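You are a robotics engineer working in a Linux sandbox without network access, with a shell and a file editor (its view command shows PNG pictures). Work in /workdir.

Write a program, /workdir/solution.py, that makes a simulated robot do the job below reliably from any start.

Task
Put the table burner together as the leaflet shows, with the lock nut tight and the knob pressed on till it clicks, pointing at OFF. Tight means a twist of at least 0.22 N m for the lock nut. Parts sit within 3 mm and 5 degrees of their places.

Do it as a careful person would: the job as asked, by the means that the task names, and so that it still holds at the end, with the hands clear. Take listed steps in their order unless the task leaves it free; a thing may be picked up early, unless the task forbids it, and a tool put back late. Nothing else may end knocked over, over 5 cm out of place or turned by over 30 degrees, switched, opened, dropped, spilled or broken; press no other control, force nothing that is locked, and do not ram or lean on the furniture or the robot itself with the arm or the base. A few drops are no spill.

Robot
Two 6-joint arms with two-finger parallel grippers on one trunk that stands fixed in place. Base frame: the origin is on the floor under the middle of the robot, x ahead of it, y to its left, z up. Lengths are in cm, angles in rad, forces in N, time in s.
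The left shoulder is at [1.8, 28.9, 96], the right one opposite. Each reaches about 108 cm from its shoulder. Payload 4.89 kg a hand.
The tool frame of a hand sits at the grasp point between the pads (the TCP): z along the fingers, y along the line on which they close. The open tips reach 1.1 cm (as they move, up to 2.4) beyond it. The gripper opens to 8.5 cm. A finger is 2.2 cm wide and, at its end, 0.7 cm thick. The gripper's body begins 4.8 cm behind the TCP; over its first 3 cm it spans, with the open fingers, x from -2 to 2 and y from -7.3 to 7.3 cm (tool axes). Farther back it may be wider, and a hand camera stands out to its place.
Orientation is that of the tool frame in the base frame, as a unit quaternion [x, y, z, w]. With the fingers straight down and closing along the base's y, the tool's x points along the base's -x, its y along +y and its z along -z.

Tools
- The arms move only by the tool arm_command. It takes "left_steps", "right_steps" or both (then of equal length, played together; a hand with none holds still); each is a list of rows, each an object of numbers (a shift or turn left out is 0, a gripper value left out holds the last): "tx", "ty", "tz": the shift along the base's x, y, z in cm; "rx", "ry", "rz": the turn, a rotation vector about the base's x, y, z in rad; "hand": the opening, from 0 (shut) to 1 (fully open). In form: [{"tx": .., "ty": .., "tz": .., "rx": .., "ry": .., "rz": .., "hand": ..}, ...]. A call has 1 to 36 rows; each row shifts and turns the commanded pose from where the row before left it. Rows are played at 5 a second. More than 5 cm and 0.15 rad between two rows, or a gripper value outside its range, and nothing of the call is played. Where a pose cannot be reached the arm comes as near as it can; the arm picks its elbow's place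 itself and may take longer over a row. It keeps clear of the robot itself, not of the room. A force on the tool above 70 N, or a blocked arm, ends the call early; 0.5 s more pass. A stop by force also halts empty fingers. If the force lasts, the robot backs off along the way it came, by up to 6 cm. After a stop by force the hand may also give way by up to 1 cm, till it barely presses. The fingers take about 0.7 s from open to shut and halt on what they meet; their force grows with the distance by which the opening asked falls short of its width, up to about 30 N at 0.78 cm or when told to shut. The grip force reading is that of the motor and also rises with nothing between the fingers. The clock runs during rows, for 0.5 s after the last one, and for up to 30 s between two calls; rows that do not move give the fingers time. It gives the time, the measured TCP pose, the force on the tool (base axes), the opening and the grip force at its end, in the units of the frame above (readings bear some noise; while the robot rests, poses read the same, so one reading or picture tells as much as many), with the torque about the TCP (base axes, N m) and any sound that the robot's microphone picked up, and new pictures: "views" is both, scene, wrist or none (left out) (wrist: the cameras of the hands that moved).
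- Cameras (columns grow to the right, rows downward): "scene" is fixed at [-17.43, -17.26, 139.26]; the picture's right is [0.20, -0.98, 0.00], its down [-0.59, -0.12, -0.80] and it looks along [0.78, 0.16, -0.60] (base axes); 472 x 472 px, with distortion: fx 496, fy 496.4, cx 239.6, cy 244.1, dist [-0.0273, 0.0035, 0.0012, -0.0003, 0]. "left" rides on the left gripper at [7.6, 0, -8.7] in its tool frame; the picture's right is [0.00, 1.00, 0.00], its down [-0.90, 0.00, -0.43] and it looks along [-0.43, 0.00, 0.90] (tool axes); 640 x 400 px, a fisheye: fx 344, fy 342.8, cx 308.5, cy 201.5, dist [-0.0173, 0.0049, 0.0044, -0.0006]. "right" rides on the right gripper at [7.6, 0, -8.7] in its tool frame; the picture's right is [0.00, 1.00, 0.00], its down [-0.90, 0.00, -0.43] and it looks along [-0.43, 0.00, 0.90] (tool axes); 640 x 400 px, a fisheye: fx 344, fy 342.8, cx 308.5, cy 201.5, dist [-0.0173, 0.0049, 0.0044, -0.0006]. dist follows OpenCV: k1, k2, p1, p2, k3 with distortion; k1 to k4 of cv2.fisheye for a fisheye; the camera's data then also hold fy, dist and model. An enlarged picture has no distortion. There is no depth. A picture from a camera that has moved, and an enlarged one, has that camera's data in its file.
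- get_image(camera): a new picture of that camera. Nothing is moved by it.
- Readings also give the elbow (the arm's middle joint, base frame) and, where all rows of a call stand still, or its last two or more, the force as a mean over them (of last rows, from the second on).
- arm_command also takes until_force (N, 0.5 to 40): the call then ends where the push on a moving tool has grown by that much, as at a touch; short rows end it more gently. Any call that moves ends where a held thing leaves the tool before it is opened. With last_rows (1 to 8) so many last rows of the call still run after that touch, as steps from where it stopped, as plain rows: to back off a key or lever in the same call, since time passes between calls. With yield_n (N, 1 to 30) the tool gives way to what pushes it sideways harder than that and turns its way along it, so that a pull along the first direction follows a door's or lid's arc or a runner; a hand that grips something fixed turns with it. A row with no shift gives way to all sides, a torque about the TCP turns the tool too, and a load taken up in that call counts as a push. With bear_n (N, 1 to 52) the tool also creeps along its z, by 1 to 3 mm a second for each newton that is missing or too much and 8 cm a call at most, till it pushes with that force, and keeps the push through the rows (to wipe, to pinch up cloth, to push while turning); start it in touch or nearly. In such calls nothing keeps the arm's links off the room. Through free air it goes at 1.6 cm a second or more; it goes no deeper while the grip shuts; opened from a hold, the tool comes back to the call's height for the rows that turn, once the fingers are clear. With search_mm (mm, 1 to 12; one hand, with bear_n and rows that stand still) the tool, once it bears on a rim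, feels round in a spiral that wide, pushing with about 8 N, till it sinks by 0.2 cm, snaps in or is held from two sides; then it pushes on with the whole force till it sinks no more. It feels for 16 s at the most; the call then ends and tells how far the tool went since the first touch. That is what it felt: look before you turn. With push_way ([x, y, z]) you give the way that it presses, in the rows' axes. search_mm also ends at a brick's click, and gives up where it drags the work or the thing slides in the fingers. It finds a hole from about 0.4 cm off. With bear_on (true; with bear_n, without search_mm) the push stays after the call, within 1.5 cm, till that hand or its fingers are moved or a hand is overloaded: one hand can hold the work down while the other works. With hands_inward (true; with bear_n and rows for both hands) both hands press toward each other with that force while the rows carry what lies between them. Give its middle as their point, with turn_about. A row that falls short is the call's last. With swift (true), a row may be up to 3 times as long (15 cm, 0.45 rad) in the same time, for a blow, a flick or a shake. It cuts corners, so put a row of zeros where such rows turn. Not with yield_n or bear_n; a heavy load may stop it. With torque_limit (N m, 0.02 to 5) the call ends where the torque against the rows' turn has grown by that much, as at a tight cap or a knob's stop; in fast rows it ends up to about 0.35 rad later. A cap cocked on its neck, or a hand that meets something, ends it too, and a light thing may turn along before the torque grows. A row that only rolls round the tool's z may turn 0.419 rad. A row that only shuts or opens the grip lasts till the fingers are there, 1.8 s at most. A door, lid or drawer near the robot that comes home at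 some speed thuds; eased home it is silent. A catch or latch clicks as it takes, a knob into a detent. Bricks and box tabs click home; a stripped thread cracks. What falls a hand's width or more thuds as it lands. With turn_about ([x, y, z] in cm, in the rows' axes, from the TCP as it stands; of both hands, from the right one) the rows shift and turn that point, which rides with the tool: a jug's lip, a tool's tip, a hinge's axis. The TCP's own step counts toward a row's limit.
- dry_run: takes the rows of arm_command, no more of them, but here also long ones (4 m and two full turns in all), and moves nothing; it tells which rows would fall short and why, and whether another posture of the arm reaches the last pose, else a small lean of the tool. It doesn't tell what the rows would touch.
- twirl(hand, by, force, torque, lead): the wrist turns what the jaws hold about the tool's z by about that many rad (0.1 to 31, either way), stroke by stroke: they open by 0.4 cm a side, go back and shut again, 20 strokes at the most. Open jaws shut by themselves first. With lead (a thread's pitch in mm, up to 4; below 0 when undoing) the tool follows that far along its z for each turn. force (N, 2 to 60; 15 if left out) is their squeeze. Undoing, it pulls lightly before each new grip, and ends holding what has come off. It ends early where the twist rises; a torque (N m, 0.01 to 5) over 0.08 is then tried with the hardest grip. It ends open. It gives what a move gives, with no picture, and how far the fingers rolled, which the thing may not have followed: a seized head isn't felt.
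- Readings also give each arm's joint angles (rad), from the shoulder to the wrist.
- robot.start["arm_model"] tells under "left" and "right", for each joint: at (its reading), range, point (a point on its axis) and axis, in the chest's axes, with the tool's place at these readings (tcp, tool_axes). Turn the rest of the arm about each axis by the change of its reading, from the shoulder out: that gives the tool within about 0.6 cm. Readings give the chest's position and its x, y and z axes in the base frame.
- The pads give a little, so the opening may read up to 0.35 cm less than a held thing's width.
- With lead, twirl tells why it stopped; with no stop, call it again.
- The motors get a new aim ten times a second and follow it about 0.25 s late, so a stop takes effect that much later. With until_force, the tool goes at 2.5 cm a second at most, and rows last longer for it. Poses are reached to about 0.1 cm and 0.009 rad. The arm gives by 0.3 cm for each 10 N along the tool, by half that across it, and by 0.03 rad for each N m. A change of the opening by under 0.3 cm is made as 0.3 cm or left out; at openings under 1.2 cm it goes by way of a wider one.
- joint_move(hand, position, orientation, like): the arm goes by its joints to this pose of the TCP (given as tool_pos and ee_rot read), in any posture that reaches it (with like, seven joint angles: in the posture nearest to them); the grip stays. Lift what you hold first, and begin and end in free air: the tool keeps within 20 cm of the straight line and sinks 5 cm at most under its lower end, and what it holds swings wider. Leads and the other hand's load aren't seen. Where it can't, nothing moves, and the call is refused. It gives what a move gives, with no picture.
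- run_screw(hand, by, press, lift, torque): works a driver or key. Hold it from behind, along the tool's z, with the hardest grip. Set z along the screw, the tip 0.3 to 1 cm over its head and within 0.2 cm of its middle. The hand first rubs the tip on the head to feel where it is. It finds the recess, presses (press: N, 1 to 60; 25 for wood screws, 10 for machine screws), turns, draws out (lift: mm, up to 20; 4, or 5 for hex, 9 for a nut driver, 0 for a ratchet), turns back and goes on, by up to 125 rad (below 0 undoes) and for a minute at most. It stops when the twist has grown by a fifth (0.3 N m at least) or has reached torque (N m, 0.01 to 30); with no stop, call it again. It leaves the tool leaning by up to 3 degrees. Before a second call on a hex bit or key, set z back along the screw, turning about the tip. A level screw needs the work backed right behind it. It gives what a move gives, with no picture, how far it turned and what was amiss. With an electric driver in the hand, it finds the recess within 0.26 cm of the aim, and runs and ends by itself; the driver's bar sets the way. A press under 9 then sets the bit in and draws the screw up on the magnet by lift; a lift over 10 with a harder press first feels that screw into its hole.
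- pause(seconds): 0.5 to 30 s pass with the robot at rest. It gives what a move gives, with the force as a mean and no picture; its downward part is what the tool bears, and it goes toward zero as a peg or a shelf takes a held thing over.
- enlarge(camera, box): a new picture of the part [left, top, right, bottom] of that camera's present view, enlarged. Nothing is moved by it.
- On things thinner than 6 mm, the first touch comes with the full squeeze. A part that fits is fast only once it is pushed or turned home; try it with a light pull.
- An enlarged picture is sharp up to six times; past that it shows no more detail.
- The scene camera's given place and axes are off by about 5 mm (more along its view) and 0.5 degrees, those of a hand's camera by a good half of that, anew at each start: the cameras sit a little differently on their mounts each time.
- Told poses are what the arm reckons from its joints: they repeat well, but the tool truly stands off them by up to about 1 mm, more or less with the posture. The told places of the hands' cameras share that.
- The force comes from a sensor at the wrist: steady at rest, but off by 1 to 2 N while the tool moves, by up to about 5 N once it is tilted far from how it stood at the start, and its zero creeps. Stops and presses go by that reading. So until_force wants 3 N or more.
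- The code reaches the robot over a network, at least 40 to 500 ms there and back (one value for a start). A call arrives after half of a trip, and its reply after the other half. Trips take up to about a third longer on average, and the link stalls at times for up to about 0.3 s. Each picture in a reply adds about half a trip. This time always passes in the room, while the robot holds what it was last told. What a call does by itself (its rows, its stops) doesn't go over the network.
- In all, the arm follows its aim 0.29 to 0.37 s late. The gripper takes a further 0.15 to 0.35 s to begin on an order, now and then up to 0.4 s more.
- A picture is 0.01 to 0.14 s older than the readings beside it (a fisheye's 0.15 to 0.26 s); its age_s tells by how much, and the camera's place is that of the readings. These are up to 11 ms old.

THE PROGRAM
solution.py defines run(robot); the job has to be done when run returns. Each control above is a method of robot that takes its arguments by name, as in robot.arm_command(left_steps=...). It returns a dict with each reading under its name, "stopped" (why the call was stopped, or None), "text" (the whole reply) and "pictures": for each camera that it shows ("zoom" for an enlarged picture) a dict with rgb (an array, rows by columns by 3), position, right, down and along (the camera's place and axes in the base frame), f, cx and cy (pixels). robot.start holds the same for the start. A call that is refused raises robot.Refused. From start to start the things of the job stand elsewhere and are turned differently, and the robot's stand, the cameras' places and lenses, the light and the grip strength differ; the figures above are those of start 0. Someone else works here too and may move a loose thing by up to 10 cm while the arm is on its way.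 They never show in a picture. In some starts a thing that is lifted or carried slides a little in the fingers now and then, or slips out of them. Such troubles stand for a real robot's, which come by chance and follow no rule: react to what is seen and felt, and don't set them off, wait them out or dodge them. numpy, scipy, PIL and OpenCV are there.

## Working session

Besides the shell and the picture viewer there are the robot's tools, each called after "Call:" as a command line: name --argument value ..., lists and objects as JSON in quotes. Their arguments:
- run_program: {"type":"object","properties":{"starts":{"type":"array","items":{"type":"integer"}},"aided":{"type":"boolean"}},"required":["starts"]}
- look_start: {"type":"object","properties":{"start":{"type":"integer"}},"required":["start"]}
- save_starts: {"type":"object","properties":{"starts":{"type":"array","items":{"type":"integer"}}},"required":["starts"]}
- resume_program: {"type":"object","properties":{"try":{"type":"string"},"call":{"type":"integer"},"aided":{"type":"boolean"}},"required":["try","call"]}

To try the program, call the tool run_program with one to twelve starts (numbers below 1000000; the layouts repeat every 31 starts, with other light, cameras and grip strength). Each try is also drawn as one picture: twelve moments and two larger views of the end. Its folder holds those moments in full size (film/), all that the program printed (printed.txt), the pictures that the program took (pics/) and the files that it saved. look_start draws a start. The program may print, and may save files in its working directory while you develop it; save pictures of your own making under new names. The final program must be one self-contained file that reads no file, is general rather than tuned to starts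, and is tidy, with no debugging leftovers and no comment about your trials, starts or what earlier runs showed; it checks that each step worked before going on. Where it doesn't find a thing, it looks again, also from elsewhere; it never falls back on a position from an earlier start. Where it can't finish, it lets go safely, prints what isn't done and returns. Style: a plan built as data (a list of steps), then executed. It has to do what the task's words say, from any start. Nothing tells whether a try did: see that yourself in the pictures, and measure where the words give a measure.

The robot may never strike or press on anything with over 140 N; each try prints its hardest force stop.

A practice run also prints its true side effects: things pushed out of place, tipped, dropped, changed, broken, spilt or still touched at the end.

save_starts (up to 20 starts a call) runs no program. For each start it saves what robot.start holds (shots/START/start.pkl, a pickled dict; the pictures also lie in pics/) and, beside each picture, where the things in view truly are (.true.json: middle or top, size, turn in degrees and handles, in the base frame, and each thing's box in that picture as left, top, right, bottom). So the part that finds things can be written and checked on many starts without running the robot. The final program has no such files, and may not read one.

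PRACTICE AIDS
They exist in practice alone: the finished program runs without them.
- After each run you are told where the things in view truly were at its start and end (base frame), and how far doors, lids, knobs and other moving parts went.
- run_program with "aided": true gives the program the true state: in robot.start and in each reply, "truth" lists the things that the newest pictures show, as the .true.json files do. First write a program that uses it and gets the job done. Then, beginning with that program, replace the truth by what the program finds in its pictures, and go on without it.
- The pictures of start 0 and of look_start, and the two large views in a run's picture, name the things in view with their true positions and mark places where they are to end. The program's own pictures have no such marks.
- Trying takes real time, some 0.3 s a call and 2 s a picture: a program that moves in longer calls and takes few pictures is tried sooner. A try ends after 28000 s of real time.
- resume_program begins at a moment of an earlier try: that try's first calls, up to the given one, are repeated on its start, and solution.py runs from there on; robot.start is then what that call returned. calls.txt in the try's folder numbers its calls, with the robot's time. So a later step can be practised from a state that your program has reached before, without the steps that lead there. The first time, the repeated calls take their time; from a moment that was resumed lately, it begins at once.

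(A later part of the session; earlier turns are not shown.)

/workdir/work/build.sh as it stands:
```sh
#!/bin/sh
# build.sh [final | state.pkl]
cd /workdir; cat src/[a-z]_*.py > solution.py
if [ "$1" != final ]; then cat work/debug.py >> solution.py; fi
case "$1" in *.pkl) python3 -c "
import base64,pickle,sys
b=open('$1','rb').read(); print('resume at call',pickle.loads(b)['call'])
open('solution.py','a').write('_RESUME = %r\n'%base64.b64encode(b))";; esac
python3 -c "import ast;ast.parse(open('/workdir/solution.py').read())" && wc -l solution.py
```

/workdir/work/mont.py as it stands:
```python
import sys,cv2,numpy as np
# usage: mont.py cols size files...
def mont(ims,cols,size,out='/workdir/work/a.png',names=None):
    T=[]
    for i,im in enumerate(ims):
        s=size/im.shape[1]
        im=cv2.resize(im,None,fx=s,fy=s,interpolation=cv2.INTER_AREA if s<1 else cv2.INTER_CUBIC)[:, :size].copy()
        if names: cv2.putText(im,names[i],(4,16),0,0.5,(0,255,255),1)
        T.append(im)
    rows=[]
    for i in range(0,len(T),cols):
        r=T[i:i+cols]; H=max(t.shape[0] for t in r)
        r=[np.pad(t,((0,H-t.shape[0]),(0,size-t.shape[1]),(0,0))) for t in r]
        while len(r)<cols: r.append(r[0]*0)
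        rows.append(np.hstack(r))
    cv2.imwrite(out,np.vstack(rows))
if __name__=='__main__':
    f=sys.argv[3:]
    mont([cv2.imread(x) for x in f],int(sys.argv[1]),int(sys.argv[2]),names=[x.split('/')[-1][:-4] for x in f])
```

```bash
cd /workdir && cat src/e_bench.py
```

```text
# ---------------------------------------------------------------------------------------------
# Knowing what is where
# ---------------------------------------------------------------------------------------------

TABLE_GUESS = 74.0
LOOKOUTS = [shift(x, y, z) @ turn("z", angle) @ DOWN for x, y, z, angle in [
    (52, -6, 104, 0), (30, -7, 103, 0), (72, -6, 101, 0), (70, -20, 102, 25), (42, -18, 102, 60), (62, 4, 104, -50)]]
CALIBRATION = [(0, 25), (100, 5), (50, -15), (-50, -15), (-100, 5)]
GOOD = 0.62
BODY, BLOCK, KNOB, SUPPORT = (SHAPES[name] for name in ("body", "block", "gas knob", "pan support"))


def around(thing, margin):
    """Points that take in the thing with a margin."""
    points = apply(thing.pose, thing.shape.edges[::3, :3])
    return np.vstack([points + step for step in np.vstack([np.eye(3), -np.eye(3)]) * margin])


class Bench:
    """The body, the parts on it, around it and in the hand, and the ways to look for them."""

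    def __init__(self, arm):
        self.arm = arm
        self.body = None
        self.done = []
        self.loose = []
        self.hold = None

    @property
    def table(self):
        return self.body.pose[2, 3] - Body.HEIGHT if self.body else TABLE_GUESS

    def seated(self, step):
        return Thing(step.shape, self.body.pose @ step.seat)

    def held(self):
        return replace(self.hold, pose=self.arm.pose @ self.hold.pose)

    def things(self):
        return [self.body, *map(self.seated, self.done), *self.loose] if self.body else []

    def known(self, shape):
        return [thing for thing in self.loose if thing.shape is shape]

    def room(self, points, extra=()):
        """How far each point stays from all known things and the extra ones, up to 4 cm."""
        distances = [thing.distance(points) for thing in [*self.things(), *extra]]
        return np.min(distances + [np.full(points.shape[:-1], 4.0)], axis=0)

    def travel(self, goal, width=None, margin=2.5, over=()):
        """Goes to the goal, as high as it takes for the hand and its load to pass over everything."""
        start, opening = self.arm.pose, max(self.arm.width, width or 0.0)
        load = apply(self.hold.pose, self.hold.shape.skin) if self.hold else np.empty((0, 3))
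        for height in self.table + np.arange(8, 28):
            ends = drawn_in(raised(start, height)), drawn_in(raised(goal, height))
            path = [drawn_in(between(*ends, share)) for share in np.linspace(0, 1, 25)]
            points = np.vstack([np.vstack([outline(pose, opening), apply(pose, load)]) for pose in path])
            if min(self.room(points, over).min(), points[:, 2].min() - self.table) > margin:
                break
        self.arm.move(*path[::8], goal, stride=3.0 if self.hold else 4.5, width=None if self.hold else width)

    def vantage(self, point, distance, angle=0.0, pitch=0.0):
        """A pose from which to look at the point, keeping the hand away from the leaflet's side."""
        pose = self.arm.aimed_at(point, distance, angle, pitch)
        return shift(y=min(0.0, self.body.pose[1, 3] + 12 - pose[1, 3])) @ pose

    def examine(self, thing, spread, least_colour=0.0):
        """The thing as an enlarged picture shows it near its supposed pose."""
        view = self.arm.look(around(thing, 1.0 + spread[0]))
        seen = track(view, thing, spread, self.things())
        if colour_share(view, seen, self.things()) < least_colour:
            return replace(seen, match=0.0)
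        return marked(view, seen) if thing.shape is KNOB and lean(seen.pose) < 40 else seen

    # --- the body ---

    def before_body(self):
        """The things that can hide the body."""
        return [*map(self.seated, self.done), *([self.held()] if self.hold else [])]

    def find_body(self):
        for lookout in LOOKOUTS:
            self.travel(lookout, OPEN)
            view = self.arm.look()
            poses = standing(BODY, self.table + Body.HEIGHT, view, range(-30, 31, 5))
            for guess in search(view, BODY, poses, (0.5, 0.5, 0 if self.body else 0.4, 0, 0, 4), self.before_body()):
                if guess.match > 0.35:
                    return guess, view
        raise Failure("the burner body is not to be seen")

    def calibrate(self):
        """Finds the body and, from several views of it, how the camera sits on the hand."""
        guess, view = self.find_body()
        views = [view]
        for angle, pitch in CALIBRATION:
            self.arm.move(self.arm.aimed_at(place(guess.pose), 28, angle, pitch))
            views.append(self.arm.look(around(guess, 0.5)))
        body, change = calibrate(views, guess)
        if body.match < GOOD:
            raise Trouble("the views of the burner body do not agree")
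        self.body, self.arm.mount = body, self.arm.mount @ change

    def body_stays(self):
        """Tells whether the body is seen where it was; if not, finds out where it is now."""
        seen = track(self.arm.look(), self.body, (0.2, 0.2, 0, 0, 0, 0.7), self.before_body())
        in_sight = seen.match > GOOD
        if not in_sight:
            guess, _ = self.find_body()
            turned = turn("z", heading(guess.pose) - heading(self.body.pose)) @ self.body.pose
            guess = replace(guess, pose=moved_to(turned, place(guess.pose)))
            seen = track(self.arm.look(around(guess, 1.0)), guess, (0.5, 0.5, 0, 0, 0, 2), self.before_body())
        change = inverse(self.body.pose) @ seen.pose
        if seen.match > GOOD and (apart(change, np.eye(4)) > 0.15 or abs(heading(change)) > 0.4):
            self.body = seen
            return False
        return in_sight

    # --- the loose things ---

    def spot_standing(self, shape, view):
        """The thing, if the view shows it standing on the table; glare may have taken the colour from a part."""
        if shape.symmetric:
            spread, headings, count, least_colour = (0.5, 0.5, 0.1, 0, 0, 0), [0], 8, 0.0
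        else:
            spread, headings, count, least_colour = (0.5, 0.5, 0.1, 0, 0, 4), range(-45, 46, 5), 3, 0.3
        poses = standing(shape, self.table, view, headings)
        guesses = search(view, shape, poses, spread, self.things(), count, least_colour)
        free = [guess for guess in guesses if self.room(apply(guess.pose, shape.core)).min() > 0]
        for guess in [guess for guess in free if guess.match > 0.45][:4]:
            seen = self.examine(guess, spread)
            if seen.match > GOOD + 0.05:
                return seen
        return None

    def spot_fallen(self, shape, view, centre, reach):
        """The part, if the view shows it lying in any way near the centre and a look from elsewhere agrees."""
        poses = fallen(shape, self.things(), self.table, centre, reach)
        spread = np.array([0.6, 0.6, 0.6, 7, 7, 0 if shape.symmetric else 7])
        guesses = [guess for guess in search(view, shape, poses, spread, self.things(), 12) if guess.match > 0.4]
        sightings = sorted((self.examine(guess, spread, 0.4) for guess in guesses[:6]), key=lambda seen: -seen.match)
        angle = yaw(view.hand.pose)
        for sighting in [seen for seen in sightings if seen.match > GOOD - 0.05][:2]:
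            self.travel(self.vantage(sighting.middle(), 25, angle - 70 * np.sign(angle - 1)), OPEN, over=[sighting])
            seen = self.examine(sighting, spread / 2, 0.4)
            if seen.match > GOOD and seen.match + sighting.match > 2 * GOOD + 0.1:
                return seen
        return None

    def take_stock(self):
        """Finds the parts that are still to be put on, from as many lookouts as it takes."""
        self.loose = []
        wanted = [step.shape for step in PLAN if step not in self.done and step.shape is not SUPPORT] + [BLOCK]
        for lookout in LOOKOUTS[1:] + LOOKOUTS[:1]:
            missing = [shape for shape in wanted if not self.known(shape)]
            if missing:
                self.travel(lookout, OPEN)
                view = self.arm.look()
                for shape in sorted(missing, key=lambda shape: -shape.radius):
                    self.loose += filter(None, [self.spot_standing(shape, view)])
        for block in self.known(BLOCK):
            self.travel(self.vantage(block.middle(), 30, 0, 10), OPEN)
            view = self.arm.look(around(block, 6.0))
            for slot in Block.SLOTS:
                seen = track(view, Thing(SUPPORT, block.pose @ slot), (0.2, 0.2, 0.1, 1, 1, 1.5), [block])
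                if seen.match > 0.5 and colour_share(view, seen, [block]) > 0.6:
                    self.loose.append(seen)

    def look_near(self, shape, point):
        """Looks for a part around the point where it was last seen."""
        centre = np.r_[point[:2], self.table + 3]
        for angle, distance in [(0, 33), (70, 30), (-70, 30)]:
            self.travel(self.vantage(centre, distance, angle), OPEN)
            view = self.arm.look()
            seen = (shape.symmetric and self.spot_standing(shape, view)) or self.spot_fallen(shape, view, centre, 13)
            if seen:
                return seen
        return None

    def look_everywhere(self, step):
        self.travel(LOOKOUTS[0], OPEN)
        self.body_stays()
        self.take_stock()
        if len(self.known(step.shape)) >= sum(other.part == step.part and other not in self.done for other in PLAN):
            return self.known(step.shape)[0]
        for lookout in LOOKOUTS:
            self.travel(lookout, OPEN)
            seen = self.spot_fallen(step.shape, self.arm.look(), apply(lookout, (-7, 0, 0)), 22)
            if seen:
                return seen
        raise Failure(f"the {step.part} is not to be seen")
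```

```bash
cd /workdir && cat src/f_job.py
```

```text
# ---------------------------------------------------------------------------------------------
# Doing it
# ---------------------------------------------------------------------------------------------

ATTEMPTS = 10
SPARE = 1.4
NUT_TORQUE = 0.33
KNOB_PUSH = 26.0


class Job(Bench):
    def __init__(self, robot):
        super().__init__(Arm(robot))
        self.troubles = (Trouble, robot.Refused)
        self.places = []
        self.grip = None
        self.last_seen = None
        self.shunned = []
        self.doubtful = False
        self.tightened = False

    def prepare(self):
        for _ in range(3):
            try:
                self.arm.park_other()
                self.arm.move(LOOKOUTS[0], width=OPEN)
                self.calibrate()
                self.take_stock()
                self.places = [place(thing.pose) for thing in self.loose if thing.shape.symmetric
                               and thing.shape.radius > 5]
                return
            except self.troubles as trouble:
                print(f"Looking around: {trouble}")
                self.back_off()
        raise Failure("the work could not be surveyed")

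    # --- taking a part ---

    def effort(self, tool, width):
        """How awkward it is to have the hand at this pose; infinite where it can't be there."""
        tilt, beyond_the_edge = lean(tool @ DOWN), tool[1, 2] > 0.6
        if tilt > (58 if beyond_the_edge else 43) or not -140 < yaw(tool) < 170 or not in_reach(shift(z=3) @ tool):
            return np.inf
        points = np.vstack([outline(tool @ shift(z=-back), width + SPARE) for back in (0, 1.5, 4)])
        room = self.room(points).min()
        if room < 0.08 or points[:, 2].min() < self.table:
            return np.inf
        astray = abs(tool[1, 3] - self.body.pose[1, 3])
        tried = sum(abs(wrap(yaw(tool) - angle)) < 25 for angle in self.shunned)
        return tilt / 10 + abs(yaw(tool)) / 60 + 8 * max(0.0, 0.7 - room) + astray / 10 + 3 * tried

    def best_grip(self, pose, grips):
        efforts = [self.effort(pose @ grip.tool, grip.width) + 10 * (not grip.fits) for grip in grips]
        return grips[int(np.argmin(efforts))], min(efforts)

    def close_in(self, tool):
        """Brings the open fingers down around a part."""
        self.arm.move(tool @ shift(z=-2.0))
        if self.arm.feel(tool, stride=0.5) and np.linalg.norm(place(tool) - place(self.arm.pose)) > 0.3:
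            self.shunned.append(yaw(tool))
            raise Trouble("the fingers met something on their way down")

    def pick(self, step, thing):
        if lean(thing.pose) < 0.5 and abs(thing.pose[2, 3] - self.table) < 0.3:
            spread = (0.6, 0.6, 0.03, 0, 0, 0)
        else:
            spread = (0.4, 0.4, 0.2, 2, 2, 0 if step.shape.symmetric else 3)
        for _ in range(3):
            grip, effort = self.best_grip(thing.pose, step.grips)
            if np.isinf(effort):
                raise Trouble("it lies where the hand can't take it")
            self.travel(drawn_in(thing.pose @ grip.tool @ shift(z=-4.5)), grip.width + SPARE, over=[thing])
            before, thing = thing, self.examine(thing, spread)
            if thing.match < GOOD - 0.1:
                raise Trouble("it is not where it was")
            if np.abs(untwist(inverse(before.pose) @ thing.pose) / (1, 1, 1, 15, 15, 15)).max() < 1:
                break
        self.close_in(thing.pose @ grip.tool)
        self.arm.grip(0.0)
        if not max(0.5 * grip.width, grip.width - 0.45) < self.arm.width < grip.width + 0.35:
            self.arm.grip(grip.width + SPARE)
            self.shunned.append(yaw(self.arm.pose))
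            raise Trouble("the fingers did not close on it as they should")
        self.grip, self.hold = grip, replace(thing, pose=inverse(self.arm.pose) @ thing.pose)
        self.shunned = []
        self.arm.move(shift(z=3.0) @ self.arm.pose, stride=0.6)

    def lost_hold(self):
        if self.hold and self.arm.width < 0.5 * self.grip.width:
            self.last_seen, self.hold = self.held().middle(), None
        return not self.hold

    def check_hold(self):
        if self.lost_hold():
            raise Trouble("it has slipped out of the fingers")

    def measure_hold(self):
        """Sees how the part sits in the fingers, allowing for a slide only where the picture calls for it."""
        self.check_hold()
        tool, held = self.arm.pose, self.held()
        pads = moved_to(turn("z", yaw(tool)), apply(tool, (0, 0, fingertip(self.grip.width) - 0.8)))
        view, best, merit = self.arm.look(around(held, 1.0)), held, 0.0
        for spread, doubt in [((0.04, 0.08, 0.04, 0.5, 0.4, 0.5), 0.0), ((0.15, 0.08, 0.3, 3, 3, 1), 0.03),
                              ((0.5, 0.15, 0.7, 12, 12, 2), 0.08)]:
            if merit < 0.9 - 2 * doubt:
                fit = track(view, held, spread, self.things(), pads)
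                if fit.match - doubt > merit:
                    best, merit = fit, fit.match - doubt
        if held.shape is KNOB and self.grip.fits:
            best = max(marked(view, best), best, key=lambda thing: thing.match)
        self.hold = Thing(held.shape, inverse(tool) @ (best if merit > 0.45 else held).pose, merit)

    def let_go(self, play):
        self.arm.grip(self.grip.width + play)
        thing, self.hold = self.held(), None
        self.last_seen = thing.middle()
        self.arm.move(drawn_in(self.arm.pose @ shift(z=-4)), stride=1.0)
        return thing

    def set_down(self, step):
        """Lays the held part on a free place of the table, so that it can be taken better from there."""
        shape, options = step.shape, []
        for (rank, lie), spot, angle in product(enumerate(shape.lies), self.places, range(0, 360, 20)):
            pose = turn("z", angle) @ lie @ shift(*-shape.middle)
            pose = shift(*spot[:2], self.table - apply(pose, shape.skin)[:, 2].min()) @ pose
            effort = self.effort(pose @ inverse(self.hold.pose), self.grip.width)
            if np.isfinite(effort) and self.room(apply(pose, shape.skin)).min() > 1.0:
                if shape is SUPPORT:
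                    effort += min(30, self.best_grip(pose, [grip for grip in step.grips if grip.fits])[1])
                options.append((effort + 20 * rank * shape.symmetric, pose))
        if not options:
            raise Trouble("there is no place to set it down")
        tool = min(options, key=lambda option: option[0])[1] @ inverse(self.hold.pose)
        self.travel(drawn_in(shift(z=3.0) @ tool))
        self.check_hold()
        self.arm.feel(shift(z=-1.0) @ tool, force=4.0)
        self.check_hold()
        self.let_go(SPARE)

    # --- putting it on ---

    def tool_for(self, pose):
        """The tool pose that brings the held part to this pose, turned as suits the hand if the part is round."""
        goal = pose @ inverse(self.hold.pose)
        if self.hold.shape.symmetric and self.hold.shape is not KNOB:
            goal = pose @ turn("z", -yaw(goal)) @ inverse(self.hold.pose)
        return goal

    def over_seat(self, step, height):
        """The tool pose that has the held part this high over its seat."""
        seat = self.seated(step).pose
        if step.play < 0.5:
            outward = place(self.tool_for(seat))[:2] - place(seat)[:2]
            seat = shift(*0.06 * outward / np.linalg.norm(outward)) @ seat
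        return self.tool_for(shift(z=height) @ seat)

    def gap(self, step):
        return self.held().pose[2, 3] - self.seated(step).pose[2, 3]

    def insert(self, step):
        sway = apart(self.held().pose, self.arm.pose) / 5 * step.shape.symmetric
        hover = max(step.depth, 3.3 * (step.play < 0.5)) + 2.0 + sway
        for last in (False, False, True):
            self.travel(self.over_seat(step, hover), margin=1.5 + sway)
            self.check_hold()
            if last or self.body_stays():
                break
        self.measure_hold()
        if self.arm.feel(self.over_seat(step, step.depth + 0.8), stride=0.5):
            raise Trouble("it met something on its way down")
        self.arm.play(still(2))
        self.measure_hold()
        if not self.arm.feel(self.over_seat(step, step.depth + 0.3)):
            self.arm.feel(self.over_seat(step, -0.3))
        self.check_hold()
        note("gap", self.gap(step))
        if step.short < self.gap(step) < step.depth + 0.4:
            self.arm.play(still(2), bear_n=10, search_mm=4, push_way=[0, 0, -1])
            self.check_hold()
            note("gap after search", self.gap(step))
        if self.gap(step) > step.short:
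            raise Trouble("it does not go into its place")
        return self.let_go(step.play)

    def screw(self, step, nut):
        """Runs the nut down its thread until the wrist feels the torque."""
        grip = step.grips[0]
        tool = shift(*self.seated(step).pose[:2, 3], nut.pose[2, 3]) @ grip.tool
        self.travel(tool @ shift(z=-4), grip.width + SPARE, margin=1.0)
        self.close_in(tool)
        if self.tightened:
            self.arm.twirl(by=-7, lead=-1.5)
        self.tightened = any("torque asked" in self.arm.twirl(by=31, lead=1.5, torque=NUT_TORQUE) for _ in range(5))
        self.arm.move(shift(z=4) @ self.arm.pose, stride=1.0)
        if not self.tightened:
            raise Trouble("it does not come tight")

    def click(self, step, _knob):
        """Presses the knob home with the shut fingers, then turns it to OFF if it points elsewhere."""
        seat, grip = self.seated(step), step.grips[0]
        if not self.arm.clicked:
            top = seat.pose @ shift(z=KNOB.height + fingertip(0.0)) @ DOWN
            self.travel(top @ shift(z=-3.0), 0.0, margin=0.5)
            self.arm.move(top @ shift(z=-0.9))
            self.arm.feel(top @ shift(z=1.6), force=KNOB_PUSH, stride=0.15)
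            self.arm.move(top @ shift(z=-3.0), stride=1.0)
            if not self.arm.clicked:
                raise Trouble("it does not click")
        self.travel(seat.pose @ grip.tool @ shift(z=-4.5), grip.width + SPARE, margin=1.0)
        knob = self.examine(seat, (0.15, 0.15, 0.15, 1, 1, 0))
        error = heading(inverse(seat.pose) @ knob.pose)
        if knob.match > GOOD and abs(error) > 2.5:
            start = error - 90 * round(error / 180)
            self.arm.move(seat.pose @ turn("z", start) @ grip.tool @ shift(z=-4.5))
            self.close_in(seat.pose @ turn("z", start) @ grip.tool)
            self.arm.grip(0.0)
            goal = varied(self.arm.pose, seat.pose, (0, 0, 0, 0, 0, -error))
            self.arm.play(rows_along(self.arm.pose, [goal], 1.0) + still(2), torque_limit=0.4)
            self.arm.grip(grip.width + SPARE)
            self.arm.move(shift(z=4) @ self.arm.pose, stride=1.0)

    # --- checking it ---

    def offset(self, step, thing):
        """How far the thing is off its seat, as shares of what is allowed: level, in height, in tilt and in turn."""
        gap = inverse(self.seated(step).pose) @ thing.pose
        spin = 0.0 if step.shape.symmetric and step.shape is not KNOB else abs(heading(gap)) / 4.0
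        tilt = lean(gap) / (2.0 if step.shape.symmetric and step.shape.radius > 5 else 4.8)
        return apart(gap, np.eye(4)) / 0.27, max(gap[2, 3], -0.5 * gap[2, 3]) / 0.27, tilt, spin

    def in_place(self, step, thing):
        return thing.match > GOOD and max(self.offset(step, thing)) < 1

    def inspect(self, step):
        """The part as it is seen at its seat: from one side or, if it seems amiss from there, from another."""
        seat, sightings = self.seated(step), []
        if step.shape.symmetric:
            guess, spread, angles = seat, (0.2, 0.2, 0.3, 2, 2, 0), (0, 60)
        else:
            guess, spread = replace(seat, pose=seat.pose @ turn("y", 2.5)), (0.1, 0.1, 0.3, 1.5, 1.5, 2)
            angles = heading(seat.pose) - np.sign(heading(seat.pose)) * np.array([0, 30])
        for angle in angles:
            self.travel(self.arm.aimed_at(seat.middle(), 24, angle, 12 * (not step.shape.symmetric)), OPEN, margin=1.0)
            sightings.append(self.examine(guess, spread))
            note("confirm", step.part, untwist(inverse(seat.pose) @ sightings[-1].pose), sightings[-1].match)
            if self.in_place(step, sightings[-1]):
                return sightings[-1]
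        return max(sightings, key=lambda thing: thing.match)

    # --- the steps as a whole ---

    def locate(self, step):
        """Where the step's part is now."""
        thing = None
        if self.last_seen is not None:
            if np.linalg.norm((self.last_seen - self.seated(step).middle())[:2]) < 2.0:
                thing = self.inspect(step)
            if thing is None or thing.match < GOOD:
                thing = self.look_near(step.shape, self.last_seen)
        elif not self.doubtful and self.known(step.shape):
            thing = self.known(step.shape)[0]
        thing = thing or self.look_everywhere(step)
        self.loose = [other for other in self.loose if other is not thing]
        return thing

    def attempt(self, step):
        """Takes the step on from wherever the part is; returns whether it is done."""
        if self.lost_hold():
            thing = self.locate(step)
            level, _, tilt, _ = self.offset(step, thing)
            sits = level < 1.5 and tilt < 1.5 and thing.pose[2, 3] - self.seated(step).pose[2, 3] < step.short + 0.2
            if not (sits if step.finish else self.in_place(step, thing)):
                self.pick(step, thing)
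        if self.hold:
            self.measure_hold()
            if not self.grip.fits or self.hold.match < 0.45:
                self.set_down(step)
                return False
            thing = self.insert(step)
        if step.finish:
            getattr(self, step.finish)(step, thing)
        if not self.in_place(step, self.inspect(step)):
            raise Trouble("it is not seen in its place")
        return True

    def carry_out(self, step):
        self.last_seen, self.shunned, self.doubtful, self.arm.clicked = None, [], False, False
        for _ in range(ATTEMPTS):
            try:
                if self.attempt(step):
                    self.done.append(step)
                    return
            except self.troubles as trouble:
                print(f"The {step.part}: {trouble}")
                self.doubtful = True
                self.back_off()
        raise Failure(f"the {step.part} could not be put on")

    def back_off(self):
        way = self.arm.pose @ shift(z=-3) if self.lost_hold() else shift(z=3) @ self.arm.pose
        self.arm.play(rows_along(self.arm.pose, [drawn_in(way)], 1.0) + still(1))

    def wind_up(self):
        """Puts down what the hand may still hold and takes the hand away from the work."""
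        for _ in range(3):
            try:
                if not self.lost_hold():
                    self.set_down(PLAN[len(self.done)])
                self.travel(LOOKOUTS[0], OPEN)
                return
            except self.troubles as trouble:
                print(f"Clearing the hand: {trouble}")
                self.back_off()


def run(robot):
    job = Job(robot)
    try:
        job.prepare()
        for step in PLAN[len(job.done):]:
            job.carry_out(step)
    except Failure as failure:
        print(f"Stopped, as {failure}. Not done: {', '.join(step.part for step in PLAN if step not in job.done)}.")
    job.wind_up()
```

```bash
cd /workdir && cat work/debug.py work/lib.py work/sum.py
```

```text
# ======================= development layer =======================
import pickle as _pk, time as _time, traceback as _tb, os as _os
np.set_printoptions(precision=2, suppress=True, linewidth=200)
_LOG = open("log.txt", "a"); _S = dict(n=0, t=0.0, pic=0, truth={}, recs=[])
_os.makedirs("dbg", exist_ok=True)
def note(*a):
    _LOG.write("[%d %.0fs] " % (_S["n"], _S["t"]) + " ".join(("%.2f" % x) if isinstance(x, float) else str(x) for x in a) + "\n"); _LOG.flush()
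def _brief(text):
    return " | ".join(l for l in text.split("\n") if not l.startswith(("left", "right_", "right joints", "chest", "time_s")))[:600]
def _name(shape):
    return next((k for k, v in SHAPES.items() if v is shape), "?")
class _Robot:
    def __init__(s, r): s.r = r; s.start = r.start; s.Refused = r.Refused
    def __getattr__(s, name):
        f = getattr(s.r, name)
        def call(**k):
            _S["n"] += 1
            r = f(**k); _S["t"] = r.get("time_s", _S["t"]) or _S["t"]
            for t in r.get("truth") or []: _S["truth"][t["name"] + (str(round(t["centre"][1])) if t["name"] == "pan support" else "")] = t
            _S["last_truth"] = r.get("truth")
            if name in ("get_image", "enlarge"): return r
            rows = k.get("right_steps", []); o = {a: b for a, b in k.items() if "steps" not in a}
            hand = [round(x["hand"] * 8.53, 2) for x in rows if "hand" in x]
            note("   ", name, len(rows), o or "", hand or "", r.get("right_tool_pos"), "F", r.get("right_ft_force"), "M", r.get("right_wrist_torque"), "w", r.get("right_width"), r.get("right_gripper_force"), _brief(r["text"]))
            return r
        return call
def _pack(t): return (_name(t.shape), t.pose, t.match)
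def _draw(view, things, others, label):
    im = (255 * (view.image[..., ::-1] / 255) ** .7).astype(np.uint8).copy()
    for t, c in things:
        for u in view.project(apply(t.pose, visible_edges(view, t, others)[:, :3])):
            cv2.circle(im, tuple(map(int, np.round(u))), 1, c, -1)
    cv2.imwrite("dbg/%03d_%s.jpg" % (_S["n"], label.replace(" ", "_")), im, [cv2.IMWRITE_JPEG_QUALITY, 88])
_vinit = View.__init__
def _vi(self, picture, mount, hand):
    _vinit(self, picture, mount, hand); self.n = _S["n"]
    _pk.dump(dict(picture={k: v for k, v in picture.items() if k != "rgb"}, png=cv2.imencode(".jpg", picture["rgb"], [cv2.IMWRITE_JPEG_QUALITY, 97])[1], mount=mount, width=hand.shape.half * 2, tool=hand.pose, truth=_S.get("last_truth")), open("dbg/view%03d.pkl" % self.n, "wb"))
View.__init__ = _vi
_track = track
def track(view, thing, spread, others=(), frame=None):
    t0 = _time.process_time(); r = _track(view, thing, spread, others, frame); n = _name(thing.shape)
    tr = [t for t in (_S.get("last_truth") or []) if t["name"].endswith(n)]
    tr = min(tr, key=lambda t: np.linalg.norm(t["centre"] - r.middle())) if tr else None
    note("track", n, "at", place(r.pose), "lean %.1f head %.1f" % (lean(r.pose), heading(r.pose)), "change", untwist(inverse(thing.pose) @ r.pose), "match", r.match, "colour", colour_share(view, r, others), "%.1fs" % (_time.process_time() - t0),
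         ("TRUE", tr["centre"], tr["foot_top_z"], tr["yaw"], tr["tilt"]) if tr else "")
    _draw(view, [(r, (0, 255, 0))], others, n)
    _S["recs"].append((view.n, _pack(thing), np.array(spread), [_pack(o) for o in others], _pack(r), frame)); _pk.dump(_S["recs"], open("dbg/tracks.pkl", "wb"))
    return r
_search = search
def search(view, shape, *a, **k):
    t0 = _time.process_time(); r = _search(view, shape, *a, **k); note("search", _name(shape), [(t.middle().round(1).tolist(), round(lean(t.pose)), round(t.match, 2)) for t in r[:5]], "%.1fs" % (_time.process_time() - t0)); return r
_cal = calibrate
def calibrate(views, body):
    b, m = _cal(views, body); note("calibrate", untwist(b.pose), b.match, untwist(m)); return b, m
_tinit = Trouble.__init__
def _ti(self, *a):
    _tinit(self, *a); note("TROUBLE", *a)
Trouble.__init__ = _ti
_carry = Job.carry_out
def _co(self, step):
    i = PLAN.index(step); note("==== STEP", i, step.part)
    _pk.dump(dict(i=i, call=_S["n"], body=_pack(self.body), mount=self.arm.mount, eye=self.arm.eye, lens=self.arm.lens.__dict__, loose=[_pack(v) for v in self.loose], places=self.places), open("dbg/state%02d.pkl" % i, "wb"))
    return _carry(self, step)
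Job.carry_out = _co
_RESUME = None
def _resume(robot):
    import base64; st = _pk.loads(base64.b64decode(_RESUME)); un = lambda p: Thing(SHAPES[p[0]], p[1], p[2])
    def ainit(self, robot):
        self.robot, self.reading, self.mount, self.eye = robot, robot.arm_command(right_steps=still(1)), st["mount"], st["eye"]
        self.clicked = False; self.lens = Lens.__new__(Lens); self.lens.__dict__.update(st["lens"])
    Arm.__init__ = ainit; _S["n"] = st["call"]
    def prep(self):
        self.body = un(st["body"]); self.loose = [un(v) for v in st["loose"]]; self.places = st["places"]; self.done = list(PLAN[:st["i"]])
    Job.prepare = prep
_run = run
def run(robot):
    if _RESUME: _resume(robot)
    try:
        _run(_Robot(robot)); note("END")
    except Exception:
        note(_tb.format_exc()); print(_tb.format_exc()[-600:])
import pickle,json,glob,time
src=''.join(open(f).read() for f in sorted(glob.glob('/workdir/src/[a-z]_*.py')))
exec(compile(src,'/workdir/work/_ab.py','exec')); open('/workdir/work/_ab.py','w').write(src)
from mont import mont
np.set_printoptions(precision=2,suppress=True,linewidth=170)
def toolpose(p,q):
    T=np.eye(4); T[:3,:3]=Rotation.from_quat(q).as_matrix(); T[:3,3]=p; return T
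def overlay(view,things,others=(),im=None,k=1):
    if im is None: im=cv2.resize((255*(view.image[...,::-1]/255)**.75).astype(np.uint8),None,fx=k,fy=k,interpolation=cv2.INTER_CUBIC)
    for t in things:
        for u in view.project(apply(t.pose,visible_edges(view,t,others)[:,:3])):
            u=np.round((u+.5)*k-.5).astype(int); cv2.circle(im,tuple(map(int,u)),1,(0,255,0),-1)
    return im
def truth(s):
    T={}
    for c in ['scene','left','right']:
        for x in json.load(open(f'/workdir/shots/{s}/pics/000_{c}.true.json'))['things']:
            if x['name']=='pan support': T.setdefault('sup',{})[round(x['centre'][1])]=x
            else: T[x['name']]=x
    return T
def loadview(run,n):
    d=pickle.load(open(f'/workdir/runs/{run}/dbg/view{n:03d}.pkl','rb')); p=dict(d['picture']); p['rgb']=cv2.imdecode(d['png'],1)
    v=View(p,d['mount'],Thing(Gripper(d['width']),d['tool'])); v.truth=d['truth']; v.rgb=p['rgb']; return v
def note(*a): print(*a)
un=lambda p: Thing(SHAPES[p[0]],p[1],p[2])
def nm(shape): return next(k for k,v in SHAPES.items() if v is shape)
import sys,glob,re
for d in sorted(glob.glob(f'/workdir/runs/{sys.argv[1]}_*'),key=lambda d:int(d.split('start')[1])):
    print('##',d.split('/')[-1]); out=[]
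    for l in open(d+'/log.txt'):
        l=l.rstrip()
        if '==== STEP' in l: out.append('\n '+l.split(']')[0]+'] '+l.split('STEP ')[1][:14]+':')
        elif '] gap' in l: out.append(' g'+l.split()[-1])
        elif '] confirm' in l: out.append(' c['+re.sub(r'\s+',' ',l.split('[')[2]))
        elif 'TROUBLE' in l: out.append(' !!'+l.split(']')[0][1:]+l.split('TROUBLE')[1][:75]+'!!')
        elif 'Error' in l or 'END' in l or 'DROP' in l: out.append(' '+l[:150])
    t=''.join(out)
    if len(sys.argv)>2: t='\n'.join(x for x in t.split('\n') if '!!' in x or 'Error' in x or 'END' in x or 'DROP' in x or x.count(' c[')>1)
    print(t)
```

```bash
cd /workdir && python3 - <<'E'
import re
p='src/e_bench.py'; s=open(p).read()
s=s.replace("if guess.match > 0.45][:4]:","if guess.match > 0.4][:7]:")
open(p,'w').write(s)
E
work/build.sh
```

```text
1473 solution.py
```

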